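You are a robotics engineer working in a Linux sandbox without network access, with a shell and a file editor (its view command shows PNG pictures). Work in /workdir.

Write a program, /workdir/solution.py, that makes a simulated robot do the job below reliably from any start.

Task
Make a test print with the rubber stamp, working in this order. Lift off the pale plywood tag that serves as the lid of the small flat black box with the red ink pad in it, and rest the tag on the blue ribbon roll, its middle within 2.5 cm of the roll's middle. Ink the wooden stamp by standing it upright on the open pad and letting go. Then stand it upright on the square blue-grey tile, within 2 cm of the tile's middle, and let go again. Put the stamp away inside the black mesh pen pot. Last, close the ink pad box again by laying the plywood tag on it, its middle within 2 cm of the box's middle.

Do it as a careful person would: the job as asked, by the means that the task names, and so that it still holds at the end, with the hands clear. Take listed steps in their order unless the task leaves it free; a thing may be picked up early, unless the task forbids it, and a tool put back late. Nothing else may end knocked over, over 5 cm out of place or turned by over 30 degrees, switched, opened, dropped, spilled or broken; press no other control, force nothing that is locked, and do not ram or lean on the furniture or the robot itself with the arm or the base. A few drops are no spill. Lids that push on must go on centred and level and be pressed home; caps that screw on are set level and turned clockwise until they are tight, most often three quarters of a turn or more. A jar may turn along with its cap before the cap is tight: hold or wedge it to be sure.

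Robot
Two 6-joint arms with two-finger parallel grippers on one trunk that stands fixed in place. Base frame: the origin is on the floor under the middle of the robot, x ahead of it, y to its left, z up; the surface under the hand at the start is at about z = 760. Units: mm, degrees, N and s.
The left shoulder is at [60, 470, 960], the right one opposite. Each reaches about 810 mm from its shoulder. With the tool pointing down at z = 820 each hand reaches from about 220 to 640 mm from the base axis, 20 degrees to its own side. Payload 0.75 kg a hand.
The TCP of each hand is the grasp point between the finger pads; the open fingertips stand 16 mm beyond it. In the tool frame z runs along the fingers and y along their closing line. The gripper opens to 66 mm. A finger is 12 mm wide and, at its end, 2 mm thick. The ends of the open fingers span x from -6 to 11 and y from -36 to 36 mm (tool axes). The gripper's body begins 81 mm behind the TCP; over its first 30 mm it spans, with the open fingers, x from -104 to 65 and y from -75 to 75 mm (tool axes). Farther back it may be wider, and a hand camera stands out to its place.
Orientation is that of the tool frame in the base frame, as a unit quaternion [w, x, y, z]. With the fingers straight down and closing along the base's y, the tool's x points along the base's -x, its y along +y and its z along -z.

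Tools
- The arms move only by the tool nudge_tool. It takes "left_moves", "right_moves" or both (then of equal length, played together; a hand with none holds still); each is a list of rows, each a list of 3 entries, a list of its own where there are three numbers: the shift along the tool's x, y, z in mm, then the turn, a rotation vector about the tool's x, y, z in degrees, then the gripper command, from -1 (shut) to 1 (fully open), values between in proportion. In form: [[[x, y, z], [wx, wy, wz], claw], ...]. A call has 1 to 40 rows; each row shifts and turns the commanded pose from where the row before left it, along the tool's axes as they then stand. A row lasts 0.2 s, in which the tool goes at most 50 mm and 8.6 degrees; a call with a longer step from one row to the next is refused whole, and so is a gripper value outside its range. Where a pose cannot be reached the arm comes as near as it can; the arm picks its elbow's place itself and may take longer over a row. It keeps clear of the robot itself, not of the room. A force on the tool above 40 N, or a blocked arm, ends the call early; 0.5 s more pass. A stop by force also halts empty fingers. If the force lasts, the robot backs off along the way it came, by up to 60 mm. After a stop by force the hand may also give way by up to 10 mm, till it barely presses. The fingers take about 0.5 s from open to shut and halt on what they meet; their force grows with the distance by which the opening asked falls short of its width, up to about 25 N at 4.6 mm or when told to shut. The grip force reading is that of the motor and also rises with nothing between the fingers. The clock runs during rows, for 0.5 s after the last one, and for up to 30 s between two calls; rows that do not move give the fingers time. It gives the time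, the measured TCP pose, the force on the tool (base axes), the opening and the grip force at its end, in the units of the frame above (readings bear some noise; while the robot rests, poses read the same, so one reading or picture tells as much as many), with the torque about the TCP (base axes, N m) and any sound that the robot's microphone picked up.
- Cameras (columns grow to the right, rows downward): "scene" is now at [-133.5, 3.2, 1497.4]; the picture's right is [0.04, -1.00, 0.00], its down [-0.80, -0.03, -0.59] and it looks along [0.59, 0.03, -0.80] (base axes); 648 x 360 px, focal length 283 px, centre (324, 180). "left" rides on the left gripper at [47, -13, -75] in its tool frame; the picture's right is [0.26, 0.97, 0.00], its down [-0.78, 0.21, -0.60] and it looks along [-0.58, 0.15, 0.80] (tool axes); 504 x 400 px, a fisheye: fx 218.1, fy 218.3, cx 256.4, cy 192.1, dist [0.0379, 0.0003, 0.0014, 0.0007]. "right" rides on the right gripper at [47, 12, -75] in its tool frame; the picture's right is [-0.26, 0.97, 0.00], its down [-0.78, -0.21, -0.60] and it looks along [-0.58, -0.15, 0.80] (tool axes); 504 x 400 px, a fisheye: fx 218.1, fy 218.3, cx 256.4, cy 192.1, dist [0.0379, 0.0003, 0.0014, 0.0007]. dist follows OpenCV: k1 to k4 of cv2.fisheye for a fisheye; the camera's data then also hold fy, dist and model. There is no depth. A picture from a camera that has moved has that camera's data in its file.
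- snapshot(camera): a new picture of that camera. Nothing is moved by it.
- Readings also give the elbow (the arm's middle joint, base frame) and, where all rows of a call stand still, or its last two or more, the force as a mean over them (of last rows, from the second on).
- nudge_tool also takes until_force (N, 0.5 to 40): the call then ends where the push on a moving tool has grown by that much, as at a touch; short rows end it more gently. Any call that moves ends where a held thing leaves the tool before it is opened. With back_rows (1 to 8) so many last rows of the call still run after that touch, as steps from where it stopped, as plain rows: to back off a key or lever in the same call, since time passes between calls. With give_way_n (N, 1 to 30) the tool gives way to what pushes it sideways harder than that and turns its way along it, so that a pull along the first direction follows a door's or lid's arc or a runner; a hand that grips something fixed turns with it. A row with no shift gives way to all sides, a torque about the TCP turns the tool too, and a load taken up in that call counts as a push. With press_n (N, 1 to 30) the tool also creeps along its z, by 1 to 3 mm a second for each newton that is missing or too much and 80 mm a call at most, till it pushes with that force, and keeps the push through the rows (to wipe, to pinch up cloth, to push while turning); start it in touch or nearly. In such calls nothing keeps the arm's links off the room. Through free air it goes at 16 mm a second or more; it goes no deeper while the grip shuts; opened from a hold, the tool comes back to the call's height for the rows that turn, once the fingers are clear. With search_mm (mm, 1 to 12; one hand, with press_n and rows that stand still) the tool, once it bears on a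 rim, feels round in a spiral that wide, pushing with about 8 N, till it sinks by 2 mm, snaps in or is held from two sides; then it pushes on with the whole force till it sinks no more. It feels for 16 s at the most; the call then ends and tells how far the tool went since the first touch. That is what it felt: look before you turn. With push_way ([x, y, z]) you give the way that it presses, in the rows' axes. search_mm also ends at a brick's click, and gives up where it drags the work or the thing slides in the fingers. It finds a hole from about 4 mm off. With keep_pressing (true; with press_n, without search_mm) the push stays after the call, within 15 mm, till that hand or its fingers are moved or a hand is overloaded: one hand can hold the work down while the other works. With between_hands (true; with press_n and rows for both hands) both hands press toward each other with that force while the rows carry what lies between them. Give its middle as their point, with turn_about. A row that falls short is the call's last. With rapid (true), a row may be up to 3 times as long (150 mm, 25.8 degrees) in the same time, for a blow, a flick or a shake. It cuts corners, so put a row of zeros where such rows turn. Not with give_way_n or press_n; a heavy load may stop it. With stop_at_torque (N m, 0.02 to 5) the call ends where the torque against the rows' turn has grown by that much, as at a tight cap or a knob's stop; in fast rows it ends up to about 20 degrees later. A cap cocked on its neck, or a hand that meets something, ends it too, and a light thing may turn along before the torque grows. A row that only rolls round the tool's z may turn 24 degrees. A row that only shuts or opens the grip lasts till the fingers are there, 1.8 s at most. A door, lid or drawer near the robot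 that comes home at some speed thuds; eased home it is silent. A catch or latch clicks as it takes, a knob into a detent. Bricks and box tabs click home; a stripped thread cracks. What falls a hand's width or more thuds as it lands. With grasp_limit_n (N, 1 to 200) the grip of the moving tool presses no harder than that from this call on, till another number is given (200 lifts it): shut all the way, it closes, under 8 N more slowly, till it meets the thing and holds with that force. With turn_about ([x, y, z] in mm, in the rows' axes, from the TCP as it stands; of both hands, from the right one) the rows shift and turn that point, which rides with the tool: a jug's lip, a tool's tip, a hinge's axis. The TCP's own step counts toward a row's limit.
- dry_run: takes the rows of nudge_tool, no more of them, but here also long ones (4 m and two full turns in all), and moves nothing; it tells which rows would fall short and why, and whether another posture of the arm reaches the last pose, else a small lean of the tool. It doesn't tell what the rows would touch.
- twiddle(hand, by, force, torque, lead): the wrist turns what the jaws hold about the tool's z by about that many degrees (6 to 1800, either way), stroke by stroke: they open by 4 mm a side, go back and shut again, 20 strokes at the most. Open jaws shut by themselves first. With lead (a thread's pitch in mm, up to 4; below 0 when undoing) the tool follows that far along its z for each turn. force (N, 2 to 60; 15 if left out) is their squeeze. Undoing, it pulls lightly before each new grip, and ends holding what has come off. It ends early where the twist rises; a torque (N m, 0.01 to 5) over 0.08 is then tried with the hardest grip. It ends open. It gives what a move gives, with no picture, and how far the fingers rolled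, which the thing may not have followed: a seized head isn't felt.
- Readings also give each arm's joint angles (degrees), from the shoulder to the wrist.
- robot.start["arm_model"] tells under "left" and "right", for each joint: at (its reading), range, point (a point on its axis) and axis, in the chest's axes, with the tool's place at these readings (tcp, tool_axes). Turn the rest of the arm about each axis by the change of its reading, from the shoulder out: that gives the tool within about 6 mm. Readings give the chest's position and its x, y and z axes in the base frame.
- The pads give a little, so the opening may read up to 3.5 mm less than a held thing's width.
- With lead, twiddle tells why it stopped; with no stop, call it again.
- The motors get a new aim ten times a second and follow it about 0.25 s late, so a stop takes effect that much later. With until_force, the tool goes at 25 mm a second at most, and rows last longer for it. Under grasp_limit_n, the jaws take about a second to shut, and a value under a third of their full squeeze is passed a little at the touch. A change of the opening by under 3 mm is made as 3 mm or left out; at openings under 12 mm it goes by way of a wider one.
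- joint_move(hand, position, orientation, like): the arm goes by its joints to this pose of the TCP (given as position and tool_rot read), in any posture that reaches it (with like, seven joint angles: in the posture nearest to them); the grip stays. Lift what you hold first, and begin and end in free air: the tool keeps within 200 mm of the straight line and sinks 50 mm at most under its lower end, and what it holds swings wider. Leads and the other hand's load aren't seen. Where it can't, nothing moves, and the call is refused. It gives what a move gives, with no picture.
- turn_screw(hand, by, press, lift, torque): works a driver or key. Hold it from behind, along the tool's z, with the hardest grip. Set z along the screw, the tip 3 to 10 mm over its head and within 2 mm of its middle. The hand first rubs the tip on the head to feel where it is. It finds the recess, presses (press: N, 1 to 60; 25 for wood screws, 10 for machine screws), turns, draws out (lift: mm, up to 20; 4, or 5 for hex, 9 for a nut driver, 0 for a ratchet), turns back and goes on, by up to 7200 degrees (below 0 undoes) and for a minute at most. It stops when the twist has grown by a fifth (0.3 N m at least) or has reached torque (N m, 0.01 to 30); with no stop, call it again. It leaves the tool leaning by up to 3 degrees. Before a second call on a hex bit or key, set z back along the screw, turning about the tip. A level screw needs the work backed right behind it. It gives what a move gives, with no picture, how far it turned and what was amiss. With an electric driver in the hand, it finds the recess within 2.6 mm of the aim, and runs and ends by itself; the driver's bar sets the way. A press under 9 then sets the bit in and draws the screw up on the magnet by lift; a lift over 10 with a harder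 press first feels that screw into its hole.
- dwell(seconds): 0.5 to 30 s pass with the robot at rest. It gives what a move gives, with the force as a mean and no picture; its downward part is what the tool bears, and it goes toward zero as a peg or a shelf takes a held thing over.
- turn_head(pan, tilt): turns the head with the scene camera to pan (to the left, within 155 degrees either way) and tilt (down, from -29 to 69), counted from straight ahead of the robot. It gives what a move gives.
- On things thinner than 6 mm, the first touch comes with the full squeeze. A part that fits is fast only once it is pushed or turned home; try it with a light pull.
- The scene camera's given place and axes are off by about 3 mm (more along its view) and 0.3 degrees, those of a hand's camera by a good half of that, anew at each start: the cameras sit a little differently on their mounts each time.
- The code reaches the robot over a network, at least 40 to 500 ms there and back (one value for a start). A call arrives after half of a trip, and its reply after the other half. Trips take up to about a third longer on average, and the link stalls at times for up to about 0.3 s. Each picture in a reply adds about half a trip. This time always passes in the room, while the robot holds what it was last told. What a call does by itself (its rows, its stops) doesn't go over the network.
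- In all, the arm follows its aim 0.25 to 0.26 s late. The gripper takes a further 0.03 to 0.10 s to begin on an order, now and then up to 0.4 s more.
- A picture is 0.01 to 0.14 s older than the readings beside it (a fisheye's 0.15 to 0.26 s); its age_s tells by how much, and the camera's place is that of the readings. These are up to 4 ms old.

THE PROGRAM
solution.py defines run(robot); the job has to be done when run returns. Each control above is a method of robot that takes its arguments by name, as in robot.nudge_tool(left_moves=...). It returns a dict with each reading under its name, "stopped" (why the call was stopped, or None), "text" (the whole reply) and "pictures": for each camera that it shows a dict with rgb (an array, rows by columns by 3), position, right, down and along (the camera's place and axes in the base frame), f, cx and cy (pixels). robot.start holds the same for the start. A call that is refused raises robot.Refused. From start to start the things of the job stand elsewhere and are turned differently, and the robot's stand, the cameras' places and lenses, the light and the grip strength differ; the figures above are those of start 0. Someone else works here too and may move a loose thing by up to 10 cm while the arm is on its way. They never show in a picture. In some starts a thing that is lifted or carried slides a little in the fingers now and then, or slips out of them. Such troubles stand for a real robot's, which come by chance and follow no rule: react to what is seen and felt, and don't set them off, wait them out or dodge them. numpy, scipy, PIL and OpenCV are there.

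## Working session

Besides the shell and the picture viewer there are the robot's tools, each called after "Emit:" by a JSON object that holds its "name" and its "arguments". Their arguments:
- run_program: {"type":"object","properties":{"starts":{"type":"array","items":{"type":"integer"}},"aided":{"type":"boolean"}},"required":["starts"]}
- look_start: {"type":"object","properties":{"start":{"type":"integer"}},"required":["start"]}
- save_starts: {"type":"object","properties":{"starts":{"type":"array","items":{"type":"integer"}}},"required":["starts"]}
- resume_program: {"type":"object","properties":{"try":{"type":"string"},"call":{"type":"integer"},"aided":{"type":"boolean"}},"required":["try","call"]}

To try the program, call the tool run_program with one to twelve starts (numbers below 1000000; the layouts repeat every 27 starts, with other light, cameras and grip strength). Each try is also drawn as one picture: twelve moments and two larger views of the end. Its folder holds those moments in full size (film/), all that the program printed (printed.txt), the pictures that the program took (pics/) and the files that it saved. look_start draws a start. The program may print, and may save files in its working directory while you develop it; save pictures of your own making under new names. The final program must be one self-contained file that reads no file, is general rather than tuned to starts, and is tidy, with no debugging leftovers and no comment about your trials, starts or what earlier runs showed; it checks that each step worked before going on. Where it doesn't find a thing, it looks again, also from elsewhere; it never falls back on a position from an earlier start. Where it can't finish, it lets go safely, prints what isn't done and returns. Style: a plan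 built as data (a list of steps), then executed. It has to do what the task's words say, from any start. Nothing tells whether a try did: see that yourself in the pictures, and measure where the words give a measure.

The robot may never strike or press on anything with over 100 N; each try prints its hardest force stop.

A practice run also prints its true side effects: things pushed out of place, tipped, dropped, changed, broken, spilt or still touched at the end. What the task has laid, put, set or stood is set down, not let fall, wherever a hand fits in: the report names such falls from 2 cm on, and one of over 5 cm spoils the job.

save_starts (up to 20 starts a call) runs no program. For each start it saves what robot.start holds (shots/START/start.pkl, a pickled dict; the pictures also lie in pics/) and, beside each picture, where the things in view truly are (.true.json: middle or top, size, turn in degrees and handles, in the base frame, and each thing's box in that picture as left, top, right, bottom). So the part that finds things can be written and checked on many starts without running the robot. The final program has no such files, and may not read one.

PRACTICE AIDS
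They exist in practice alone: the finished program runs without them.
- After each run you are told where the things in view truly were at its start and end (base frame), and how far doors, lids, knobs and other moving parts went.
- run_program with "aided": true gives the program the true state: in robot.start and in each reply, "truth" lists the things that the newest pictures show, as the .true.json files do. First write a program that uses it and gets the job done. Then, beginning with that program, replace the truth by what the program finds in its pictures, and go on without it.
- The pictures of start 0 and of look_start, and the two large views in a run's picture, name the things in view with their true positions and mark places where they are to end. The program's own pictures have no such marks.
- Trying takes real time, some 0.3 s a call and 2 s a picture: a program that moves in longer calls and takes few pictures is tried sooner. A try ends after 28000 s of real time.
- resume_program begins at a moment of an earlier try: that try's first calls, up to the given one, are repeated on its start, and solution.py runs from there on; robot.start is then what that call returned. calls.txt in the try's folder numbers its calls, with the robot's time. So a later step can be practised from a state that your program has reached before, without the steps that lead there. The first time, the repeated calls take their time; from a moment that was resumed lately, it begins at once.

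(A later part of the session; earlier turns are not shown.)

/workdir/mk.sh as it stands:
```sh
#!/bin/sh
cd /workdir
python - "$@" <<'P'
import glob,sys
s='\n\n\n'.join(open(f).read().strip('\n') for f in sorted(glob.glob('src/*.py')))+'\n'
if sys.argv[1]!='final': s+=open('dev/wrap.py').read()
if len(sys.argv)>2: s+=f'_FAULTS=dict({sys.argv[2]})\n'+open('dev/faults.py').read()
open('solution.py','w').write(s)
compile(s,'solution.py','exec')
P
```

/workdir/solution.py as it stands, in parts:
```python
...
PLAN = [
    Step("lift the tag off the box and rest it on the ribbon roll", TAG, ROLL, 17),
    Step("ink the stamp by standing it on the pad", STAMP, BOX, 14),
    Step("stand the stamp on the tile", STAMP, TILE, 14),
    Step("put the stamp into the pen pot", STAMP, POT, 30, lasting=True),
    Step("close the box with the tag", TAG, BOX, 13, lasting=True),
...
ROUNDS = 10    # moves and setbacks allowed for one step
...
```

Emit:
{"name": "run_program", "arguments": {"starts": [300,301,302,303,304,305,306,307,308,309,310,311]}}

```text
start 300: the program ran to its end; ended at 280 s after 273 calls; force stops 0; side effects: none; picture: runs/018_start300/film.png
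truly, at the start (base frame, mm): plywood gift tag middle [430.0, -50.0, 776.0], turned 0.0 degrees; ribbon roll middle [337.0, -67.0, 772.0], turned 5.0 degrees; rubber stamp middle [257.0, -195.0, 792.0], turned -90.0 degrees; ink pad middle [430.0, -50.0, 767.0], turned 0.0 degrees; drip tile middle [565.0, -217.0, 763.0], turned 76.0 degrees; pen pot middle [423.0, 138.0, 809.0], turned -68.0 degrees; ribbon end middle [357.0, -48.0, 773.0], its own corners [[366.0, -65.0, 760.0], [344.0, -35.0, 760.0], [344.0, -35.0, 785.0], [366.0, -65.0, 785.0]], 17% lying open; sponge middle [545.0, -380.0, 776.0]; ribbon offcut middle [576.0, -299.0, 761.0], its own corners [[560.0, -289.0, 762.0], [565.0, -308.0, 762.0], [590.0, -303.0, 761.0], [588.0, -295.0, 761.0]], 100% lying open; hot glue stick middle [658.0, -395.0, 767.0], turned 0.0 degrees
truly, at the end (base frame, mm): plywood gift tag middle [430.0, -53.0, 776.0], turned 1.0 degrees; ribbon roll middle [337.0, -70.0, 772.0], turned 7.0 degrees; rubber stamp middle [419.0, 137.0, 796.0], turned -124.0 degrees; ink pad middle [429.0, -53.0, 767.0], turned 1.0 degrees; drip tile middle [566.0, -217.0, 763.0], turned 76.0 degrees; pen pot middle [421.0, 142.0, 809.0], turned -68.0 degrees; flower heart middle [526.0, 379.0, 766.0], turned -7.0 degrees; sponge middle [545.0, -380.0, 776.0]; glued petal middle [615.0, 516.0, 966.0], its own corners [[607.0, 519.0, 958.0], [606.0, 513.0, 978.0], [623.0, 512.0, 979.0], [624.0, 518.0, 959.0]], 40% lying open; finished flower middle [621.0, 535.0, 868.0], turned -90.0 degrees; glued petal middle [636.0, 535.0, 967.0], its own corners [[633.0, 527.0, 959.0], [639.0, 527.0, 979.0], [638.0, 543.0, 979.0], [633.0, 543.0, 959.0]], 38% lying open; flower heart middle [566.0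, 348.0, 766.0], turned 0.0 degrees; ribbon offcut middle [576.0, -299.0, 761.0], its own corners [[560.0, -289.0, 762.0], [565.0, -308.0, 762.0], [590.0, -303.0, 761.0], [588.0, -295.0, 761.0]], 100% lying open; ribbon offcut middle [611.0, 444.0, 761.0], its own corners [[615.0, 461.0, 762.0], [602.0, 453.0, 762.0], [610.0, 429.0, 761.0], [616.0, 432.0, 761.0]], 100% lying open; ribbon end middle [357.0, -51.0, 773.0], its own corners [[366.0, -67.0, 760.0], [344.0, -38.0, 760.0], [343.0, -38.0, 785.0], [366.0, -67.0, 785.0]], 16% lying open; hot glue stick middle [658.0, -395.0, 767.0], turned 0.0 degrees
truly, parts that move: lamp head turns from 0 (shut) to 55 (open) degrees: 0 at the start, 0 to 0 on the way, 0 at the end
Done: lift the tag off the box and rest it on the ribbon roll
Done: ink the stamp by standing it on the pad
Done: stand the stamp on the tile
Done: put the stamp into the pen pot
Done: close the box with the tag

start 301: the program ran to its end; ended at 270 s after 269 calls; force stops 0; side effects: none; picture: runs/018_start301/film.png
truly, at the start (base frame, mm): plywood gift tag middle [430.0, 0.0, 776.0], turned 0.0 degrees; ribbon roll middle [269.0, 128.0, 772.0], turned -149.0 degrees; rubber stamp middle [274.0, -156.0, 792.0], turned -90.0 degrees; ink pad middle [430.0, 0.0, 767.0], turned 0.0 degrees; drip tile middle [411.0, -110.0, 763.0], turned 109.0 degrees; pen pot middle [453.0, 97.0, 809.0], turned -27.0 degrees; ribbon end middle [259.0, 102.0, 773.0], its own corners [[244.0, 113.0, 760.0], [277.0, 96.0, 760.0], [277.0, 96.0, 785.0], [244.0, 113.0, 785.0]], 18% lying open; ribbon offcut middle [576.0, -248.0, 761.0], its own corners [[560.0, -238.0, 762.0], [566.0, -258.0, 762.0], [590.0, -253.0, 761.0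], [588.0, -245.0, 761.0]], 100% lying open; sponge middle [545.0, -330.0, 776.0]; ribbon flower middle [618.0, 194.0, 775.0], turned -90.0 degrees; flower heart middle [526.0, 429.0, 766.0], turned -7.0 degrees; flower heart middle [566.0, 398.0, 766.0], turned 0.0 degrees
truly, at the end (base frame, mm): plywood gift tag middle [432.0, 1.0, 776.0], turned 0.0 degrees; ribbon roll middle [271.0, 127.0, 772.0], turned -149.0 degrees; rubber stamp middle [450.0, 100.0, 796.0], turned -166.0 degrees; ink pad middle [431.0, -2.0, 767.0], turned 0.0 degrees; drip tile middle [412.0, -109.0, 763.0], turned 109.0 degrees; pen pot middle [450.0, 98.0, 809.0], turned -28.0 degrees; flower heart middle [526.0, 429.0, 766.0], turned -7.0 degrees; sponge middle [545.0, -330.0, 776.0]; flower heart middle [566.0, 398.0, 766.0], turned 0.0 degrees; ribbon end middle [261.0, 101.0, 773.0], its own corners [[246.0, 112.0, 760.0], [278.0, 95.0, 760.0], [279.0, 95.0, 785.0], [246.0, 112.0, 785.0]], 15% lying open; glue gun plug middle [570.0, -650.0, 803.0], turned -90.0 degrees; hot glue stick middle [658.0, -345.0, 767.0], turned 0.0 degrees; hot glue stick middle [672.0, -345.0, 767.0], turned 0.0 degrees
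Done: lift the tag off the box and rest it on the ribbon roll
Done: ink the stamp by standing it on the pad
Done: stand the stamp on the tile
Done: put the stamp into the pen pot
Done: close the box with the tag

start 302: the program ran to its end; ended at 276 s after 269 calls; force stops 0; side effects: none; picture: runs/018_start302/film.png
truly, at the start (base frame, mm): plywood gift tag middle [430.0, -150.0, 776.0], turned 0.0 degrees; ribbon roll middle [274.0, -11.0, 772.0], turned -101.0 degrees; rubber stamp middle [301.0, -210.0, 792.0], turned -90.0 degrees; ink pad middle [430.0, -150.0, 767.0], turned 0.0 degrees; drip tile middle [579.0, -249.0, 763.0], turned -108.0 degrees; pen pot middle [386.0, 112.0, 809.0], turned 170.0 degrees; ribbon end middle [287.0, -36.0, 773.0], its own corners [[268.0, -40.0, 760.0], [303.0, -27.0, 760.0], [303.0, -27.0, 785.0], [268.0, -40.0, 785.0]], 16% lying open; ribbon offcut middle [576.0, -398.0, 761.0], its own corners [[560.0, -388.0, 762.0], [566.0, -408.0, 762.0], [590.0, -403.0, 761.0], [588.0, -395.0, 761.0]], 100% lying open; sponge middle [545.0, -480.0, 776.0]; flower heart middle [526.0, 279.0, 766.0], turned -7.0 degrees; flower heart middle [566.0, 248.0, 766.0], turned 0.0 degrees
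truly, at the end (base frame, mm): plywood gift tag middle [429.0, -151.0, 776.0], turned 0.0 degrees; ribbon roll middle [273.0, -15.0, 772.0], turned -101.0 degrees; rubber stamp middle [379.0, 118.0, 796.0], turned -125.0 degrees; ink pad middle [429.0, -151.0, 767.0], turned 0.0 degrees; drip tile middle [579.0, -249.0, 763.0], turned -108.0 degrees; pen pot middle [384.0, 114.0, 809.0], turned 170.0 degrees; glued petal middle [597.0, 435.0, 965.0], its own corners [[600.0, 443.0, 958.0], [593.0, 443.0, 977.0], [593.0, 427.0, 977.0], [600.0, 427.0, 958.0]], 44% lying open; glued petal middle [605.0, 461.0, 954.0], its own corners [[615.0, 458.0, 949.0], [608.0, 473.0, 962.0], [593.0, 466.0, 962.0], [600.0, 451.0, 949.0]], 83% lying open; finished flower middle [621.0, 435.0, 868.0], turned -90.0 degrees; glued petal middle [636.0, 435.0, 967.0], its own corners [[633.0, 427.0, 959.0], [639.0, 427.0, 979.0], [638.0, 443.0, 979.0], [633.0, 443.0, 959.0]], 38% lying open; sponge middle [545.0, -480.0, 776.0]; flower heart middle [526.0, 279.0, 766.0], turned -7.0 degrees; ribbon offcut middle [576.0, -398.0, 761.0], its own corners [[560.0, -388.0, 762.0], [566.0, -408.0, 762.0], [590.0, -403.0, 761.0], [588.0, -395.0, 761.0]], 100% lying open; ribbon offcut middle [611.0, 344.0, 761.0], its own corners [[614.0, 361.0, 762.0], [602.0, 353.0, 762.0], [610.0, 329.0, 761.0], [615.0, 332.0, 761.0]], 100% lying open; flower heart middle [566.0, 248.0, 766.0], turned 0.0 degrees; ribbon end middle [286.0, -39.0, 773.0], its own corners [[268.0, -43.0, 760.0], [302.0, -31.0, 760.0], [302.0, -30.0, 785.0], [268.0, -43.0, 785.0]], 18% lying open
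Done: lift the tag off the box and rest it on the ribbon roll
Done: ink the stamp by standing it on the pad
Done: stand the stamp on the tile
Done: put the stamp into the pen pot
Done: close the box with the tag

start 303: the program ran to its end; ended at 310 s after 299 calls; force stops 0; side effects: none; picture: runs/018_start303/film.png
truly, at the start (base frame, mm): plywood gift tag middle [430.0, -50.0, 776.0], turned 0.0 degrees; ribbon roll middle [277.0, 105.0, 772.0], turned 130.0 degrees; rubber stamp middle [333.0, -138.0, 792.0], turned -90.0 degrees; ink pad middle [430.0, -50.0, 767.0], turned 0.0 degrees; drip tile middle [451.0, -133.0, 763.0], turned -178.0 degrees; pen pot middle [435.0, 227.0, 809.0], turned 127.0 degrees; ribbon end middle [250.0, 111.0, 773.0], its own corners [[258.0, 127.0, 760.0], [246.0, 92.0, 760.0], [247.0, 92.0, 785.0], [258.0, 127.0, 785.0]], 18% lying open; flower heart middle [526.0, 379.0, 766.0], turned -7.0 degrees; flower heart middle [566.0, 348.0, 766.0], turned 0.0 degrees; ribbon flower middle [618.0, 144.0, 775.0], turned -90.0 degrees
truly, at the end (base frame, mm): plywood gift tag middle [431.0, -56.0, 776.0], turned 3.0 degrees; ribbon roll middle [277.0, 105.0, 772.0], turned 130.0 degrees; rubber stamp middle [435.0, 231.0, 796.0], turned -122.0 degrees; ink pad middle [429.0, -57.0, 767.0], turned 3.0 degrees; drip tile middle [452.0, -133.0, 763.0], turned -178.0 degrees; pen pot middle [435.0, 228.0, 809.0], turned 126.0 degrees; flower heart middle [526.0, 379.0, 766.0], turned -7.0 degrees; sponge middle [545.0, -380.0, 776.0]; flower heart middle [566.0, 348.0, 766.0], turned 0.0 degrees; glued petal middle [636.0, 535.0, 967.0], its own corners [[633.0, 527.0, 959.0], [639.0, 527.0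, 979.0], [638.0, 543.0, 979.0], [633.0, 543.0, 959.0]], 38% lying open; ribbon end middle [250.0, 111.0, 773.0], its own corners [[258.0, 127.0, 760.0], [246.0, 92.0, 760.0], [247.0, 92.0, 785.0], [258.0, 127.0, 785.0]], 19% lying open; ribbon offcut middle [576.0, -298.0, 761.0], its own corners [[560.0, -288.0, 762.0], [566.0, -308.0, 762.0], [590.0, -303.0, 761.0], [588.0, -295.0, 761.0]], 100% lying open; ribbon offcut middle [611.0, 444.0, 761.0], its own corners [[614.0, 461.0, 762.0], [602.0, 453.0, 762.0], [610.0, 429.0, 761.0], [615.0, 432.0, 761.0]], 100% lying open; hot glue stick middle [658.0, -395.0, 767.0], turned 0.0 degrees; hot glue stick middle [672.0, -395.0, 767.0], turned 0.0 degrees; glue gun plug middle [570.0, -700.0, 803.0], turned -90.0 degrees
Setback: the tag slipped out of the fingers
Done: lift the tag off the box and rest it on the ribbon roll
Done: ink the stamp by standing it on the pad
Done: stand the stamp on the tile
Done: put the stamp into the pen pot
Done: close the box with the tag

start 304: the program ran to its end; ended at 329 s after 263 calls; force stops 0; side effects: none; picture: runs/018_start304/film.png
truly, at the start (base frame, mm): plywood gift tag middle [430.0, 50.0, 776.0], turned 0.0 degrees; ribbon roll middle [269.0, 42.0, 772.0], turned 5.0 degrees; rubber stamp middle [241.0, -89.0, 792.0], turned -90.0 degrees; ink pad middle [430.0, 50.0, 767.0], turned 0.0 degrees; drip tile middle [368.0, -144.0, 763.0], turned 18.0 degrees; pen pot middle [352.0, 261.0, 809.0], turned -14.0 degrees; ribbon end middle [289.0, 61.0, 773.0], its own corners [[298.0, 44.0, 760.0], [276.0, 74.0, 760.0], [276.0, 74.0, 785.0], [298.0, 44.0, 785.0]], 17% lying open
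truly, at the end (base frame, mm): plywood gift tag middle [430.0, 53.0, 776.0], turned 1.0 degrees; ribbon roll middle [268.0, 47.0, 772.0], turned 5.0 degrees; rubber stamp middle [349.0, 261.0, 796.0], turned 66.0 degrees; ink pad middle [429.0, 53.0, 767.0], turned 1.0 degrees; drip tile middle [369.0, -143.0, 763.0], turned 18.0 degrees; pen pot middle [352.0, 263.0, 809.0], turned -13.0 degrees; flower heart middle [526.0, 479.0, 766.0], turned -7.0 degrees; sponge middle [545.0, -280.0, 776.0]; flower heart middle [566.0, 448.0, 766.0], turned 0.0 degrees; finished flower middle [621.0, 635.0, 868.0], turned -90.0 degrees; glued petal middle [636.0, 635.0, 967.0], its own corners [[633.0, 627.0, 959.0], [639.0, 627.0, 979.0], [638.0, 643.0, 979.0], [633.0, 643.0, 959.0]], 38% lying open; ribbon flower middle [618.0, 244.0, 775.0], turned -90.0 degrees
truly, parts that move: lamp head turns from 0 (shut) to 55 (open) degrees: 0 at the start, 0 to 0 on the way, 0 at the end
Done: lift the tag off the box and rest it on the ribbon roll
Done: ink the stamp by standing it on the pad
Done: stand the stamp on the tile
Done: put the stamp into the pen pot
Done: close the box with the tag

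start 305: the program ran to its end; ended at 318 s after 269 calls; force stops 0; side effects: none; picture: runs/018_start305/film.png
truly, at the start (base frame, mm): plywood gift tag middle [430.0, -50.0, 776.0], turned 0.0 degrees; ribbon roll middle [292.0, 28.0, 772.0], turned -163.0 degrees; rubber stamp middle [370.0, -178.0, 792.0], turned -90.0 degrees; ink pad middle [430.0, -50.0, 767.0], turned 0.0 degrees; drip tile middle [464.0, -181.0, 763.0], turned -134.0 degrees; pen pot middle [380.0, 171.0, 809.0], turned -109.0 degrees; ribbon end middle [276.0, 5.0, 773.0], its own corners [[264.0, 20.0, 760.0], [291.0, -5.0, 760.0], [292.0, -5.0, 785.0], [264.0, 20.0, 785.0]], 17% lying open; ribbon offcut middle [576.0, -298.0, 761.0], its own corners [[560.0, -288.0, 762.0], [566.0, -308.0, 762.0], [590.0, -303.0, 761.0], [588.0, -295.0, 761.0]], 100% lying open; flower heart middle [526.0, 379.0, 766.0], turned -7.0 degrees; sponge middle [545.0, -380.0, 776.0]; flower heart middle [566.0, 348.0, 766.0], turned 0.0 degrees; ribbon flower middle [618.0, 144.0, 775.0], turned -90.0 degrees; ribbon petal middle [675.0, 61.0, 762.0], its own corners [[674.0, 73.0, 761.0], [667.0, 56.0, 762.0], [678.0, 53.0, 761.0], [684.0, 66.0, 761.0]], 100% lying open
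truly, at the end (base frame, mm): plywood gift tag middle [429.0, -55.0, 776.0], turned 2.0 degrees; ribbon roll middle [292.0, 28.0, 772.0], turned -163.0 degrees; rubber stamp middle [381.0, 170.0, 796.0], turned 34.0 degrees; ink pad middle [430.0, -57.0, 767.0], turned 2.0 degrees; drip tile middle [464.0, -181.0, 763.0], turned -134.0 degrees; pen pot middle [378.0, 172.0, 809.0], turned -108.0 degrees; flower heart middle [526.0, 379.0, 766.0], turned -7.0 degrees; sponge middle [545.0, -380.0, 776.0]; finished flower middle [621.0, 535.0, 868.0], turned -90.0 degrees; flower heart middle [566.0, 348.0, 766.0], turned 0.0 degrees; ribbon offcut middle [611.0, 444.0, 761.0], its own corners [[614.0, 461.0, 762.0], [602.0, 453.0, 762.0], [610.0, 429.0, 761.0], [615.0, 432.0, 761.0]], 100% lying open; hot glue stick middle [658.0, -395.0, 767.0], turned 0.0 degrees; hot glue stick middle [672.0, -395.0, 767.0], turned 0.0 degrees
Done: lift the tag off the box and rest it on the ribbon roll
Done: ink the stamp by standing it on the pad
Done: stand the stamp on the tile
Done: put the stamp into the pen pot
Done: close the box with the tag

start 306: the program ran to its end; ended at 268 s after 269 calls; force stops 0; side effects: none; picture: runs/018_start306/film.png
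truly, at the start (base frame, mm): plywood gift tag middle [430.0, 50.0, 776.0], turned 0.0 degrees; ribbon roll middle [295.0, 114.0, 772.0], turned -79.0 degrees; rubber stamp middle [327.0, -77.0, 792.0], turned -90.0 degrees; ink pad middle [430.0, 50.0, 767.0], turned 0.0 degrees; drip tile middle [499.0, -64.0, 763.0], turned -36.0 degrees; pen pot middle [438.0, 308.0, 809.0], turned 45.0 degrees; ribbon end middle [316.0, 96.0, 773.0], its own corners [[301.0, 85.0, 760.0], [328.0, 110.0, 760.0], [328.0, 111.0, 785.0], [301.0, 85.0, 785.0]], 15% lying open; ribbon offcut middle [576.0, -199.0, 761.0], its own corners [[560.0, -189.0, 762.0], [565.0, -208.0, 762.0], [590.0, -203.0, 761.0], [588.0, -195.0, 761.0]], 100% lying open
truly, at the end (base frame, mm): plywood gift tag middle [428.0, 49.0, 776.0], turned -4.0 degrees; ribbon roll middle [295.0, 114.0, 772.0], turned -79.0 degrees; rubber stamp middle [434.0, 312.0, 796.0], turned 28.0 degrees; ink pad middle [429.0, 47.0, 767.0], turned -3.0 degrees; drip tile middle [499.0, -65.0, 763.0], turned -36.0 degrees; pen pot middle [435.0, 309.0, 809.0], turned 46.0 degrees; flower heart middle [526.0, 479.0, 766.0], turned -7.0 degrees; sponge middle [545.0, -280.0, 776.0]; flower heart middle [566.0, 448.0, 766.0], turned 0.0 degrees; ribbon end middle [316.0, 96.0, 773.0], its own corners [[301.0, 85.0, 760.0], [328.0, 110.0, 760.0], [328.0, 111.0, 785.0], [301.0, 85.0, 785.0]], 16% lying open; finished flower middle [621.0, 635.0, 868.0], turned -90.0 degrees; ribbon flower middle [618.0, 244.0, 775.0], turned -90.0 degrees
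truly, parts that move: lamp head turns from 0 (shut) to 55 (open) degrees: 0 at the start, 0 to 0 on the way, 0 at the end
Done: lift the tag off the box and rest it on the ribbon roll
Done: ink the stamp by standing it on the pad
Done: stand the stamp on the tile
Done: put the stamp into the pen pot
Done: close the box with the tag

start 307: the program ran to its end; ended at 288 s after 277 calls; force stops 0; side effects: none; picture: runs/018_start307/film.png
truly, at the start (base frame, mm): plywood gift tag middle [430.0, -100.0, 776.0], turned 0.0 degrees; ribbon roll middle [266.0, 50.0, 772.0], turned 175.0 degrees; rubber stamp middle [410.0, -195.0, 792.0], turned -90.0 degrees; ink pad middle [430.0, -100.0, 767.0], turned 0.0 degrees; drip tile middle [582.0, -218.0, 763.0], turned -80.0 degrees; pen pot middle [429.0, 94.0, 809.0], turned -80.0 degrees; ribbon end middle [243.0, 35.0, 773.0], its own corners [[237.0, 52.0, 760.0], [253.0, 19.0, 760.0], [254.0, 19.0, 785.0], [237.0, 52.0, 785.0]], 15% lying open
truly, at the end (base frame, mm): plywood gift tag middle [426.0, -103.0, 776.0], turned 0.0 degrees; ribbon roll middle [265.0, 45.0, 772.0], turned 175.0 degrees; rubber stamp middle [426.0, 95.0, 796.0], turned 58.0 degrees; ink pad middle [428.0, -103.0, 767.0], turned 0.0 degrees; drip tile middle [582.0, -218.0, 763.0], turned -80.0 degrees; pen pot middle [429.0, 95.0, 809.0], turned -80.0 degrees; sponge middle [545.0, -430.0, 776.0]; glued petal middle [626.0, 459.0, 955.0], its own corners [[616.0, 462.0, 950.0], [621.0, 447.0, 964.0], [637.0, 453.0, 965.0], [632.0, 468.0, 951.0]], 81% lying open; flower heart middle [526.0, 329.0, 766.0], turned -7.0 degrees; finished flower middle [621.0, 485.0, 868.0], turned -90.0 degrees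; glued petal middle [645.0, 481.0, 956.0], its own corners [[637.0, 474.0, 950.0], [652.0, 472.0, 965.0], [654.0, 488.0, 966.0], [640.0, 490.0, 950.0]], 78% lying open; ribbon offcut middle [576.0, -349.0, 761.0], its own corners [[560.0, -339.0, 762.0], [565.0, -358.0, 762.0], [590.0, -353.0, 761.0], [588.0, -345.0, 761.0]], 100% lying open; flower heart middle [566.0, 298.0, 766.0], turned 0.0 degrees; hot glue stick middle [658.0, -445.0, 767.0], turned 0.0 degrees; ribbon end middle [242.0, 30.0, 773.0], its own corners [[236.0, 47.0, 760.0], [252.0, 14.0, 760.0], [253.0, 14.0, 785.0], [236.0, 47.0, 785.0]], 18% lying open; hot glue stick middle [672.0, -445.0, 767.0], turned 0.0 degrees
truly, parts that move: lamp head turns from 0 (shut) to 55 (open) degrees: 0 at the start, 0 to 0 on the way, 0 at the end
Done: lift the tag off the box and rest it on the ribbon roll
Done: ink the stamp by standing it on the pad
Done: stand the stamp on the tile
Done: put the stamp into the pen pot
Done: close the box with the tag

start 308: the program ran to its end; ended at 298 s after 288 calls; force stops 0; side effects: none; picture: runs/018_start308/film.png
truly, at the start (base frame, mm): plywood gift tag middle [430.0, 0.0, 776.0], turned 0.0 degrees; ribbon roll middle [253.0, 60.0, 772.0], turned -84.0 degrees; rubber stamp middle [323.0, -88.0, 792.0], turned -90.0 degrees; ink pad middle [430.0, 0.0, 767.0], turned 0.0 degrees; drip tile middle [378.0, -198.0, 763.0], turned 84.0 degrees; pen pot middle [380.0, 207.0, 809.0], turned -139.0 degrees; ribbon end middle [272.0, 40.0, 773.0], its own corners [[256.0, 31.0, 760.0], [285.0, 53.0, 760.0], [285.0, 54.0, 785.0], [256.0, 31.0, 785.0]], 17% lying open; ribbon offcut middle [576.0, -249.0, 761.0], its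 own corners [[560.0, -239.0, 762.0], [565.0, -258.0, 762.0], [590.0, -253.0, 761.0], [588.0, -245.0, 761.0]], 100% lying open; sponge middle [545.0, -330.0, 776.0]; ribbon flower middle [618.0, 194.0, 775.0], turned -90.0 degrees; flower heart middle [526.0, 429.0, 766.0], turned -7.0 degrees; ribbon petal middle [675.0, 111.0, 762.0], its own corners [[674.0, 123.0, 761.0], [667.0, 105.0, 762.0], [679.0, 103.0, 761.0], [684.0, 116.0, 761.0]], 100% lying open; flower heart middle [566.0, 398.0, 766.0], turned 0.0 degrees
truly, at the end (base frame, mm): plywood gift tag middle [431.0, 3.0, 776.0], turned -2.0 degrees; ribbon roll middle [252.0, 60.0, 772.0], turned -84.0 degrees; rubber stamp middle [382.0, 208.0, 796.0], turned 37.0 degrees; ink pad middle [430.0, 3.0, 767.0], turned -2.0 degrees; drip tile middle [379.0, -198.0, 763.0], turned 84.0 degrees; pen pot middle [378.0, 208.0, 809.0], turned -140.0 degrees; flower heart middle [526.0, 429.0, 766.0], turned -7.0 degrees; sponge middle [545.0, -330.0, 776.0]; flower heart middle [566.0, 398.0, 766.0], turned 0.0 degrees; glue gun plug middle [570.0, -650.0, 803.0], turned -90.0 degrees; ribbon end middle [272.0, 40.0, 773.0], its own corners [[256.0, 31.0, 760.0], [285.0, 53.0, 760.0], [285.0, 54.0, 785.0], [256.0, 31.0, 785.0]], 16% lying open; hot glue stick middle [658.0, -345.0, 767.0], turned 0.0 degrees; hot glue stick middle [672.0, -345.0, 767.0], turned 0.0 degrees
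Done: lift the tag off the box and rest it on the ribbon roll
Done: ink the stamp by standing it on the pad
Done: stand the stamp on the tile
Done: put the stamp into the pen pot
Done: close the box with the tag

start 309: the program ran to its end; ended at 295 s after 277 calls; force stops 0; side effects: none; picture: runs/018_start309/film.png
truly, at the start (base frame, mm): plywood gift tag middle [430.0, -150.0, 776.0], turned 0.0 degrees; ribbon roll middle [301.0, -107.0, 772.0], turned -50.0 degrees; rubber stamp middle [303.0, -206.0, 792.0], turned -90.0 degrees; ink pad middle [430.0, -150.0, 767.0], turned 0.0 degrees; drip tile middle [549.0, -226.0, 763.0], turned 70.0 degrees; pen pot middle [345.0, 127.0, 809.0], turned -5.0 degrees; ribbon end middle [328.0, -113.0, 773.0], its own corners [[320.0, -129.0, 760.0], [332.0, -95.0, 760.0], [331.0, -94.0, 785.0], [320.0, -129.0, 785.0]], 17% lying open; ribbon offcut middle [576.0, -399.0, 761.0], its own corners [[560.0, -389.0, 762.0], [565.0, -408.0, 762.0], [590.0, -403.0, 761.0], [588.0, -395.0, 761.0]], 100% lying open; sponge middle [545.0, -480.0, 776.0]; flower heart middle [526.0, 279.0, 766.0], turned -7.0 degrees; flower heart middle [566.0, 248.0, 766.0], turned 0.0 degrees; ribbon flower middle [618.0, 44.0, 775.0], turned -90.0 degrees
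truly, at the end (base frame, mm): plywood gift tag middle [429.0, -154.0, 776.0], turned -1.0 degrees; ribbon roll middle [301.0, -107.0, 772.0], turned -50.0 degrees; rubber stamp middle [340.0, 137.0, 796.0], turned -165.0 degrees; ink pad middle [429.0, -155.0, 767.0], turned -1.0 degrees; drip tile middle [549.0, -226.0, 763.0], turned 70.0 degrees; pen pot middle [342.0, 129.0, 809.0], turned -6.0 degrees; glued petal middle [597.0, 435.0, 965.0], its own corners [[600.0, 443.0, 958.0], [593.0, 443.0, 977.0], [593.0, 427.0, 977.0], [600.0, 427.0, 958.0]], 44% lying open; glued petal middle [605.0, 461.0, 954.0], its own corners [[615.0, 458.0, 949.0], [608.0, 473.0, 962.0], [593.0, 466.0, 962.0], [600.0, 451.0, 949.0]], 83% lying open; finished flower middle [621.0, 435.0, 868.0], turned -90.0 degrees; sponge middle [545.0, -480.0, 776.0]; glued petal middle [636.0, 435.0, 967.0], its own corners [[633.0, 427.0, 959.0], [639.0, 427.0, 979.0], [638.0, 443.0, 979.0], [633.0, 443.0, 959.0]], 38% lying open; ribbon offcut middle [576.0, -399.0, 761.0], its own corners [[560.0, -389.0, 762.0], [565.0, -408.0, 762.0], [590.0, -403.0, 761.0], [588.0, -395.0, 761.0]], 100% lying open; ribbon end middle [328.0, -113.0, 773.0], its own corners [[320.0, -129.0, 760.0], [332.0, -95.0, 760.0], [331.0, -94.0, 785.0], [320.0, -129.0, 785.0]], 17% lying open; flower heart middle [526.0, 279.0, 766.0], turned -7.0 degrees; flower heart middle [566.0, 248.0, 766.0], turned 0.0 degrees; hot glue stick middle [658.0, -495.0, 767.0], turned 0.0 degrees
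Done: lift the tag off the box and rest it on the ribbon roll
Done: ink the stamp by standing it on the pad
Done: stand the stamp on the tile
Done: put the stamp into the pen pot
Done: close the box with the tag

start 310: the program ran to its end; ended at 273 s after 277 calls; force stops 0; side effects: none; picture: runs/018_start310/film.png
truly, at the start (base frame, mm): plywood gift tag middle [430.0, 50.0, 776.0], turned 0.0 degrees; ribbon roll middle [307.0, 105.0, 772.0], turned -57.0 degrees; rubber stamp middle [378.0, -145.0, 792.0], turned -90.0 degrees; ink pad middle [430.0, 50.0, 767.0], turned 0.0 degrees; drip tile middle [506.0, -103.0, 763.0], turned -120.0 degrees; pen pot middle [440.0, 281.0, 809.0], turned -135.0 degrees; ribbon end middle [333.0, 96.0, 773.0], its own corners [[323.0, 80.0, 760.0], [339.0, 113.0, 760.0], [339.0, 114.0, 785.0], [323.0, 80.0, 785.0]], 16% lying open; sponge middle [545.0, -280.0, 776.0]; ribbon offcut middle [576.0, -199.0, 761.0], its own corners [[560.0, -189.0, 762.0], [565.0, -208.0, 762.0], [590.0, -203.0, 761.0], [588.0, -195.0, 761.0]], 100% lying open
truly, at the end (base frame, mm): plywood gift tag middle [432.0, 55.0, 776.0], turned 177.0 degrees; ribbon roll middle [306.0, 104.0, 772.0], turned -59.0 degrees; rubber stamp middle [437.0, 284.0, 796.0], turned 22.0 degrees; ink pad middle [429.0, 55.0, 767.0], turned -3.0 degrees; drip tile middle [506.0, -103.0, 763.0], turned -120.0 degrees; pen pot middle [437.0, 282.0, 809.0], turned -135.0 degrees; flower heart middle [526.0, 479.0, 766.0], turned -7.0 degrees; sponge middle [545.0, -280.0, 776.0]; flower heart middle [566.0, 448.0, 766.0], turned 0.0 degrees; ribbon end middle [332.0, 95.0, 773.0], its own corners [[321.0, 80.0, 760.0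], [338.0, 112.0, 760.0], [338.0, 113.0, 785.0], [321.0, 80.0, 785.0]], 17% lying open; glued petal middle [636.0, 635.0, 967.0], its own corners [[633.0, 627.0, 959.0], [639.0, 627.0, 979.0], [638.0, 643.0, 979.0], [633.0, 643.0, 959.0]], 38% lying open; hot glue stick middle [658.0, -295.0, 767.0], turned 0.0 degrees; ribbon flower middle [618.0, 244.0, 775.0], turned -90.0 degrees
truly, parts that move: lamp head turns from 0 (shut) to 55 (open) degrees: 0 at the start, 0 to 0 on the way, 0 at the end
Done: lift the tag off the box and rest it on the ribbon roll
Done: ink the stamp by standing it on the pad
Done: stand the stamp on the tile
Done: put the stamp into the pen pot
Done: close the box with the tag

start 311: the program ran to its end; ended at 470 s after 319 calls; force stops 0; side effects: roll blue tipped; roll blue was pushed out of place; roll blue end was pushed out of place; picture: runs/018_start311/film.png
truly, at the start (base frame, mm): plywood gift tag middle [430.0, -50.0, 776.0], turned 0.0 degrees; ribbon roll middle [269.0, 87.0, 772.0], turned 150.0 degrees; rubber stamp middle [267.0, -93.0, 792.0], turned -90.0 degrees; ink pad middle [430.0, -50.0, 767.0], turned 0.0 degrees; drip tile middle [485.0, -227.0, 763.0], turned 154.0 degrees; pen pot middle [379.0, 76.0, 809.0], turned -48.0 degrees; ribbon end middle [241.0, 83.0, 773.0], its own corners [[244.0, 102.0, 760.0], [244.0, 65.0, 760.0], [245.0, 65.0, 785.0], [244.0, 102.0, 785.0]], 18% lying open; ribbon offcut middle [576.0, -298.0, 761.0], its own corners [[560.0, -288.0, 762.0], [566.0, -308.0, 762.0], [590.0, -303.0, 761.0], [588.0, -295.0, 761.0]], 100% lying open; sponge middle [545.0, -380.0, 776.0]
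truly, at the end (base frame, mm): plywood gift tag middle [310.0, 93.0, 761.0], turned 89.0 degrees; ribbon roll middle [237.0, 78.0, 791.0], turned 176.0 degrees; rubber stamp middle [267.0, -93.0, 792.0], turned -90.0 degrees; ink pad middle [430.0, -52.0, 767.0], turned 1.0 degrees; drip tile middle [485.0, -227.0, 763.0], turned 154.0 degrees; pen pot middle [379.0, 76.0, 809.0], turned -48.0 degrees; sponge middle [545.0, -380.0, 776.0]; flower heart middle [526.0, 379.0, 766.0], turned -7.0 degrees; flower heart middle [566.0, 348.0, 766.0], turned 0.0 degrees; glued petal middle [636.0, 535.0, 967.0], its own corners [[633.0, 527.0, 959.0], [639.0, 527.0, 979.0], [638.0, 543.0, 979.0], [633.0, 543.0, 959.0]], 38% lying open; ribbon end middle [231.0, 64.0, 818.0], its own corners [[213.0, 74.0, 811.0], [233.0, 45.0, 808.0], [251.0, 60.0, 817.0], [233.0, 85.0, 822.0]], 90% lying open; ribbon offcut middle [611.0, 444.0, 761.0], its own corners [[614.0, 461.0, 762.0], [602.0, 453.0, 762.0], [610.0, 429.0, 761.0], [615.0, 432.0, 761.0]], 100% lying open; hot glue stick middle [658.0, -395.0, 767.0], turned 0.0 degrees; hot glue stick middle [672.0, -395.0, 767.0], turned 0.0 degrees; glue stick tray middle [680.0, -395.0, 768.0], turned -90.0 degrees; hot glue stick middle [686.0, -395.0, 767.0], turned 0.0 degrees
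Setback: the fingers don't get to the tag
Setback: no hand can take the tag to the ribbon roll
Setback: no hand can take the tag to the ribbon roll
Setback: no hand can take the tag to the ribbon roll
Setback: no hand can take the tag to the ribbon roll
Setback: no hand can take the tag to the ribbon roll
Setback: no hand can take the tag to the ribbon roll
Setback: no hand can take the tag to the ribbon roll
Setback: no hand can take the tag to the ribbon roll
Not done: lift the tag off the box and rest it on the ribbon roll
Not done: ink the stamp by standing it on the pad
Not done: stand the stamp on the tile
Not done: put the stamp into the pen pot
Not done: close the box with the tag
```

View /workdir/runs/018_start311/film.png

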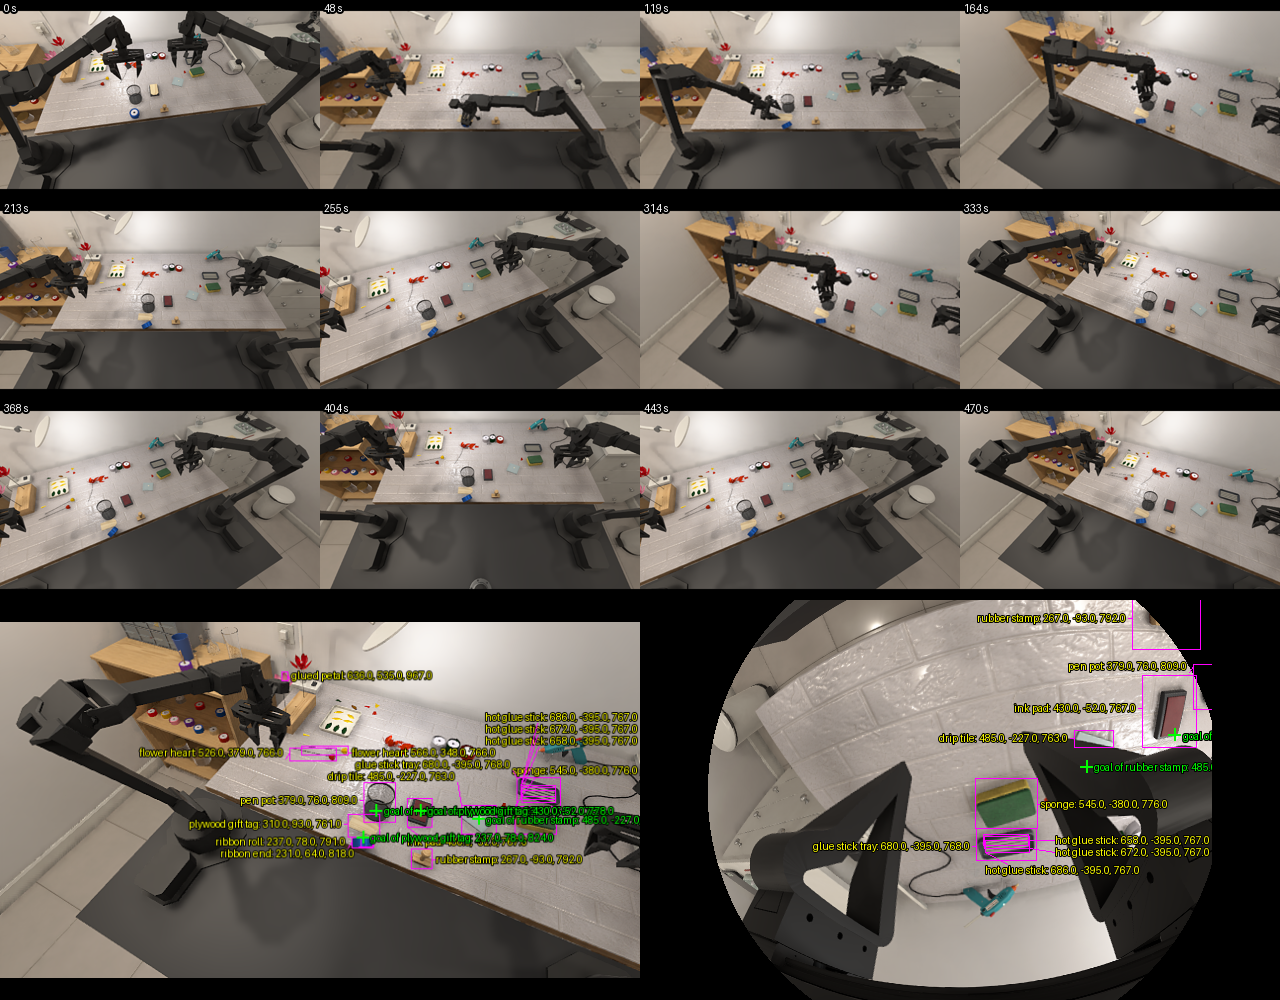

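```bash
cd /workdir && ls runs/018_start311 runs/018_start311/pics | head -90 | tr '\n' ' '; echo; head -70 runs/018_start311/calls.txt | cut -c1-170
```

```text
runs/018_start311: calls.txt film film.png pics printed.txt solution.py  runs/018_start311/pics: 000_left.json 000_left.png 000_right.json 000_right.png 000_scene.json 000_scene.png 002_left.json 002_left.png 005_right.json 005_right.png 007_scene.json 007_scene.png 012_right.json 012_right.png 020_right.json 020_right.png 030_right.json 030_right.png 036_right.json 036_right.png 054_right.json 054_right.png 068_left.json 068_left.png 078_left.json 078_left.png 091_left.json 091_left.png 098_left.json 098_left.png 108_left.json 108_left.png 115_left.json 115_left.png 125_left.json 125_left.png 132_left.json 132_left.png 144_left.json 144_left.png 148_scene.json 148_scene.png 150_scene.json 150_scene.png 152_scene.json 152_scene.png 154_scene.json 154_scene.png 156_right.json 156_right.png 158_right.json 158_right.png 161_right.json 161_right.png 165_left.json 165_left.png 167_left.json 167_left.png 169_left.json 169_left.png 173_scene.json 173_scene.png 175_scene.json 175_scene.png 177_scene.json 177_scene.png 179_scene.json 179_scene.png 181_right.json 181_right.png 183_right.json 183_right.png 186_right.json 186_right.png 189_left.json 189_left.png 192_left.json 192_left.png 194_left.json 194_left.png 197_scene.json 
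1 4.5 s nudge_tool
2 4.8 s snapshot
3 8.6 s nudge_tool
4 8.8 s snapshot
5 10.3 s turn_head
6 10.6 s snapshot
7 12.1 s dry_run
8 12.3 s dry_run
9 17.5 s nudge_tool
10 17.8 s snapshot
11 18.6 s dry_run
12 20.4 s nudge_tool
13 20.6 s dry_run
14 22.4 s nudge_tool
15 22.6 s dry_run
16 24.0 s nudge_tool
17 24.2 s snapshot
18 24.6 s dry_run
19 26.1 s nudge_tool
20 26.4 s dry_run
21 27.5 s nudge_tool
22 27.8 s dry_run
23 29.0 s nudge_tool
24 29.2 s dry_run
25 30.4 s nudge_tool
26 30.8 s snapshot
27 32.9 s nudge_tool
28 35.1 s nudge_tool
29 41.6 s nudge_tool
30 41.8 s snapshot
31 44.0 s nudge_tool
32 44.2 s dry_run
33 46.0 s nudge_tool
34 46.2 s dry_run
35 47.6 s nudge_tool
36 47.8 s dry_run
37 49.0 s nudge_tool
38 49.2 s dry_run
39 50.4 s nudge_tool
40 50.6 s dry_run
41 51.8 s nudge_tool
42 52.0 s dry_run
43 53.2 s nudge_tool
44 54.6 s nudge_tool
45 57.1 s nudge_tool
46 57.4 s snapshot
47 58.4 s dry_run
48 58.7 s dry_run
49 59.0 s dry_run
50 59.3 s dry_run
51 59.6 s dry_run
52 59.9 s dry_run
53 60.2 s dry_run
54 60.5 s dry_run
55 66.5 s nudge_tool
56 72.9 s nudge_tool
57 73.1 s snapshot
58 74.1 s dry_run
59 76.2 s nudge_tool
60 76.4 s dry_run
61 78.2 s nudge_tool
62 78.4 s dry_run
63 80.2 s nudge_tool
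64 80.4 s dry_run
65 81.8 s nudge_tool
66 82.0 s snapshot
67 82.5 s dry_run
68 83.8 s nudge_tool
69 84.1 s dry_run
70 85.5 s nudge_tool
```

```bash
cd /workdir && cat dev/mont.py; python - <<'E'
import cv2,numpy as np
d='runs/018_start311/pics/'
n=['020_right','030_right','036_right','054_right','068_left','078_left','091_left','098_left','108_left','115_left','125_left','132_left']
ims=[]
for a in n:
    im=cv2.imread(d+a+'.png');cv2.putText(im,a,(5,20),0,0.7,(0,255,0),2);ims.append(im)
cv2.imwrite('v/a.png',np.vstack([np.hstack(ims[i:i+4]) for i in range(0,12,4)]))
E
```

```text
import cv2,numpy as np,sys,glob,os
def montage(ims,cols,out,f=1.0,labels=None):
    H=max(i.shape[0] for i in ims);W=max(i.shape[1] for i in ims)
    rows=(len(ims)+cols-1)//cols
    M=np.zeros((rows*H,cols*W,3),np.uint8)
    for k,i in enumerate(ims):
        i=i.copy()
        if labels: cv2.putText(i,str(labels[k]),(2,14),0,0.5,(0,255,255),1)
        M[k//cols*H:k//cols*H+i.shape[0],k%cols*W:k%cols*W+i.shape[1]]=i
    if f!=1: M=cv2.resize(M,None,fx=f,fy=f,interpolation=cv2.INTER_AREA if f<1 else cv2.INTER_CUBIC)
    cv2.imwrite(out,M)
if __name__=='__main__':
    d=sys.argv[1];cols=int(sys.argv[2]);f=float(sys.argv[3])
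    fs=sorted(glob.glob(d+'/pics/*.png'))
    if len(sys.argv)>4:
        want=[int(a) for a in sys.argv[4:]]
        fs=[x for x in fs if int(os.path.basename(x).split('_')[0]) in want]
    else: fs=fs[3:]
    montage([cv2.imread(x) for x in fs],cols,'v/a.png',f,[os.path.basename(x)[:-4] for x in fs])
```

View /workdir/v/a.png

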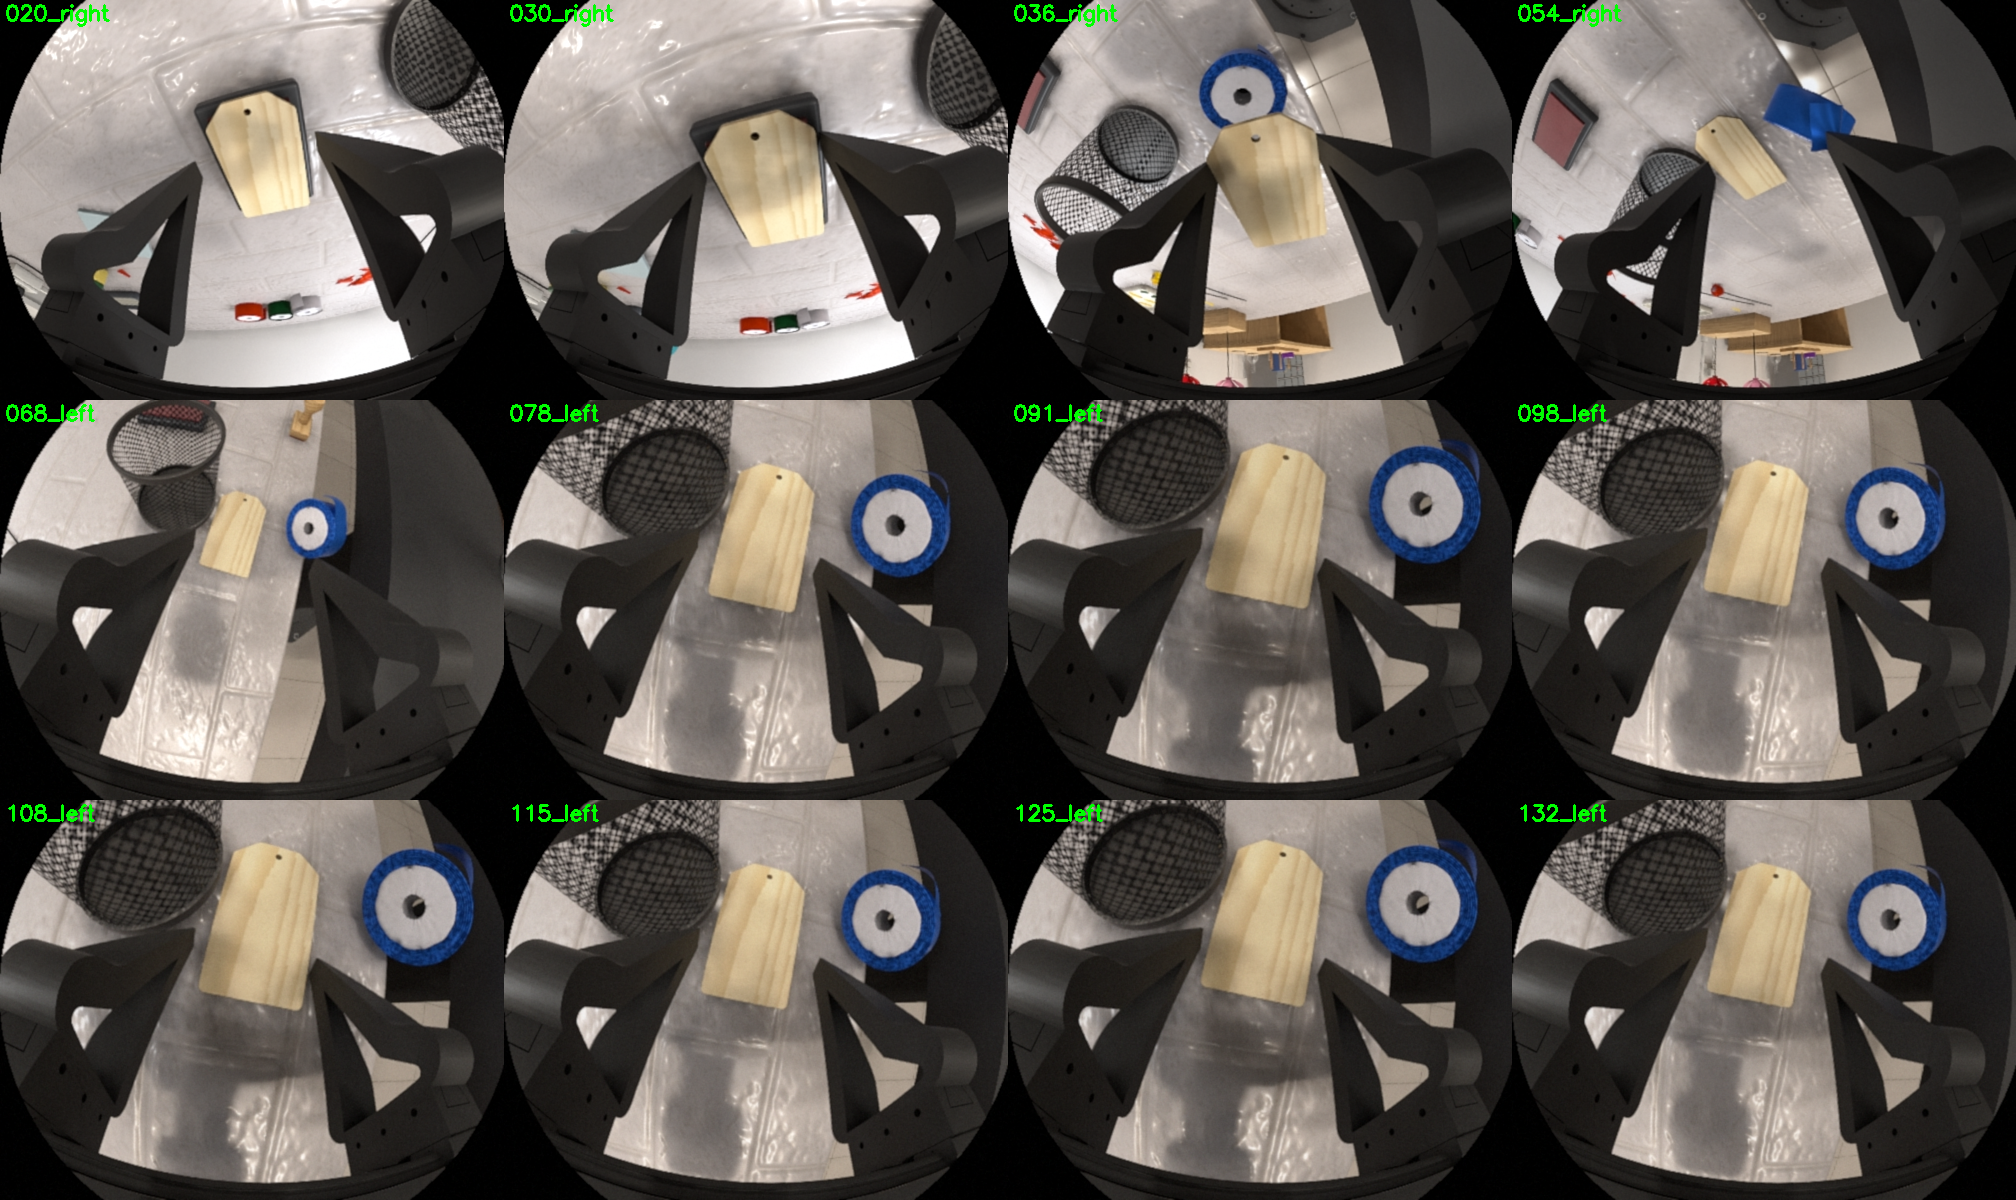

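```bash
cd /workdir && cp solution.py dev/final_v3.py && ./mk.sh dev && cat >> solution.py <<'E'
PLAN[:]=PLAN[:1];ROUNDS=1
E
cat dev/rows.py; cat dev/moves.py
```

```text
import sys
exec(open('dev/lib.py').read())
d=glob.glob('runs/'+sys.argv[1]+'*')[0]
st,L=pickle.load(open(d+'/log.pkl','rb'));a,b=int(sys.argv[2]),int(sys.argv[3])
aim={h:read_pose(st,h) for h in ('left','right')};prev=None
for i,(n,k,r) in enumerate(L,1):
    if n!='nudge_tool':
        if a<=i<=b: print(i,n,k)
        continue
    for h in aim:
        if h+'_moves' in k:
            old=aim[h]
            for t,w,c in k[h+'_moves']: aim[h]=aim[h]@shift(t)@turn(w)
            R=read_pose(r,h)
            if a<=i<=b: print(i,h[0],len(k[h+'_moves']),'daim',(aim[h]-old)[:3,3].round(1),'dread',(R-prev)[:3,3].round(1),'lead',twist_between(aim[h],R).round(1),'z',R[2,3],'gap',r[h+'_finger_gap'],'F',r[h+'_contact_force'],r['stopped'] or '')
            prev=R
            if r['stopped']: aim[h]=R
import sys
exec(open('dev/lib.py').read())
for run in sys.argv[1:]:
    st,L=load(run);last={th:t for th,t in truth_of(st).items()};lk={th:0 for th in last};print(run)
    d=sorted(glob.glob('runs/'+run+'*'))[0];dbg=[l for l in open(d+'/dbg.txt') if ' grip ' in l or 'FAIL' in l or 'STOP' in l]
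    ev=[(int(l[1:l.index(']')]),l.strip()[:110]) for l in dbg]
    for k,(n,kw,r) in enumerate(L,1):
        if n!='snapshot': continue
        for th,t in truth_of(r).items():
            if th in last and th not in(STAMP,TAG):
                dd=np.array(t['centre'])-last[th]['centre']
                if size(dd)>1.9: ev.append((k+.5,f'      {th.name} moved {dd} between {lk[th]} and {k}'))
            last[th]=t;lk[th]=k
    for e in sorted(ev): print('  ',e[1])
```

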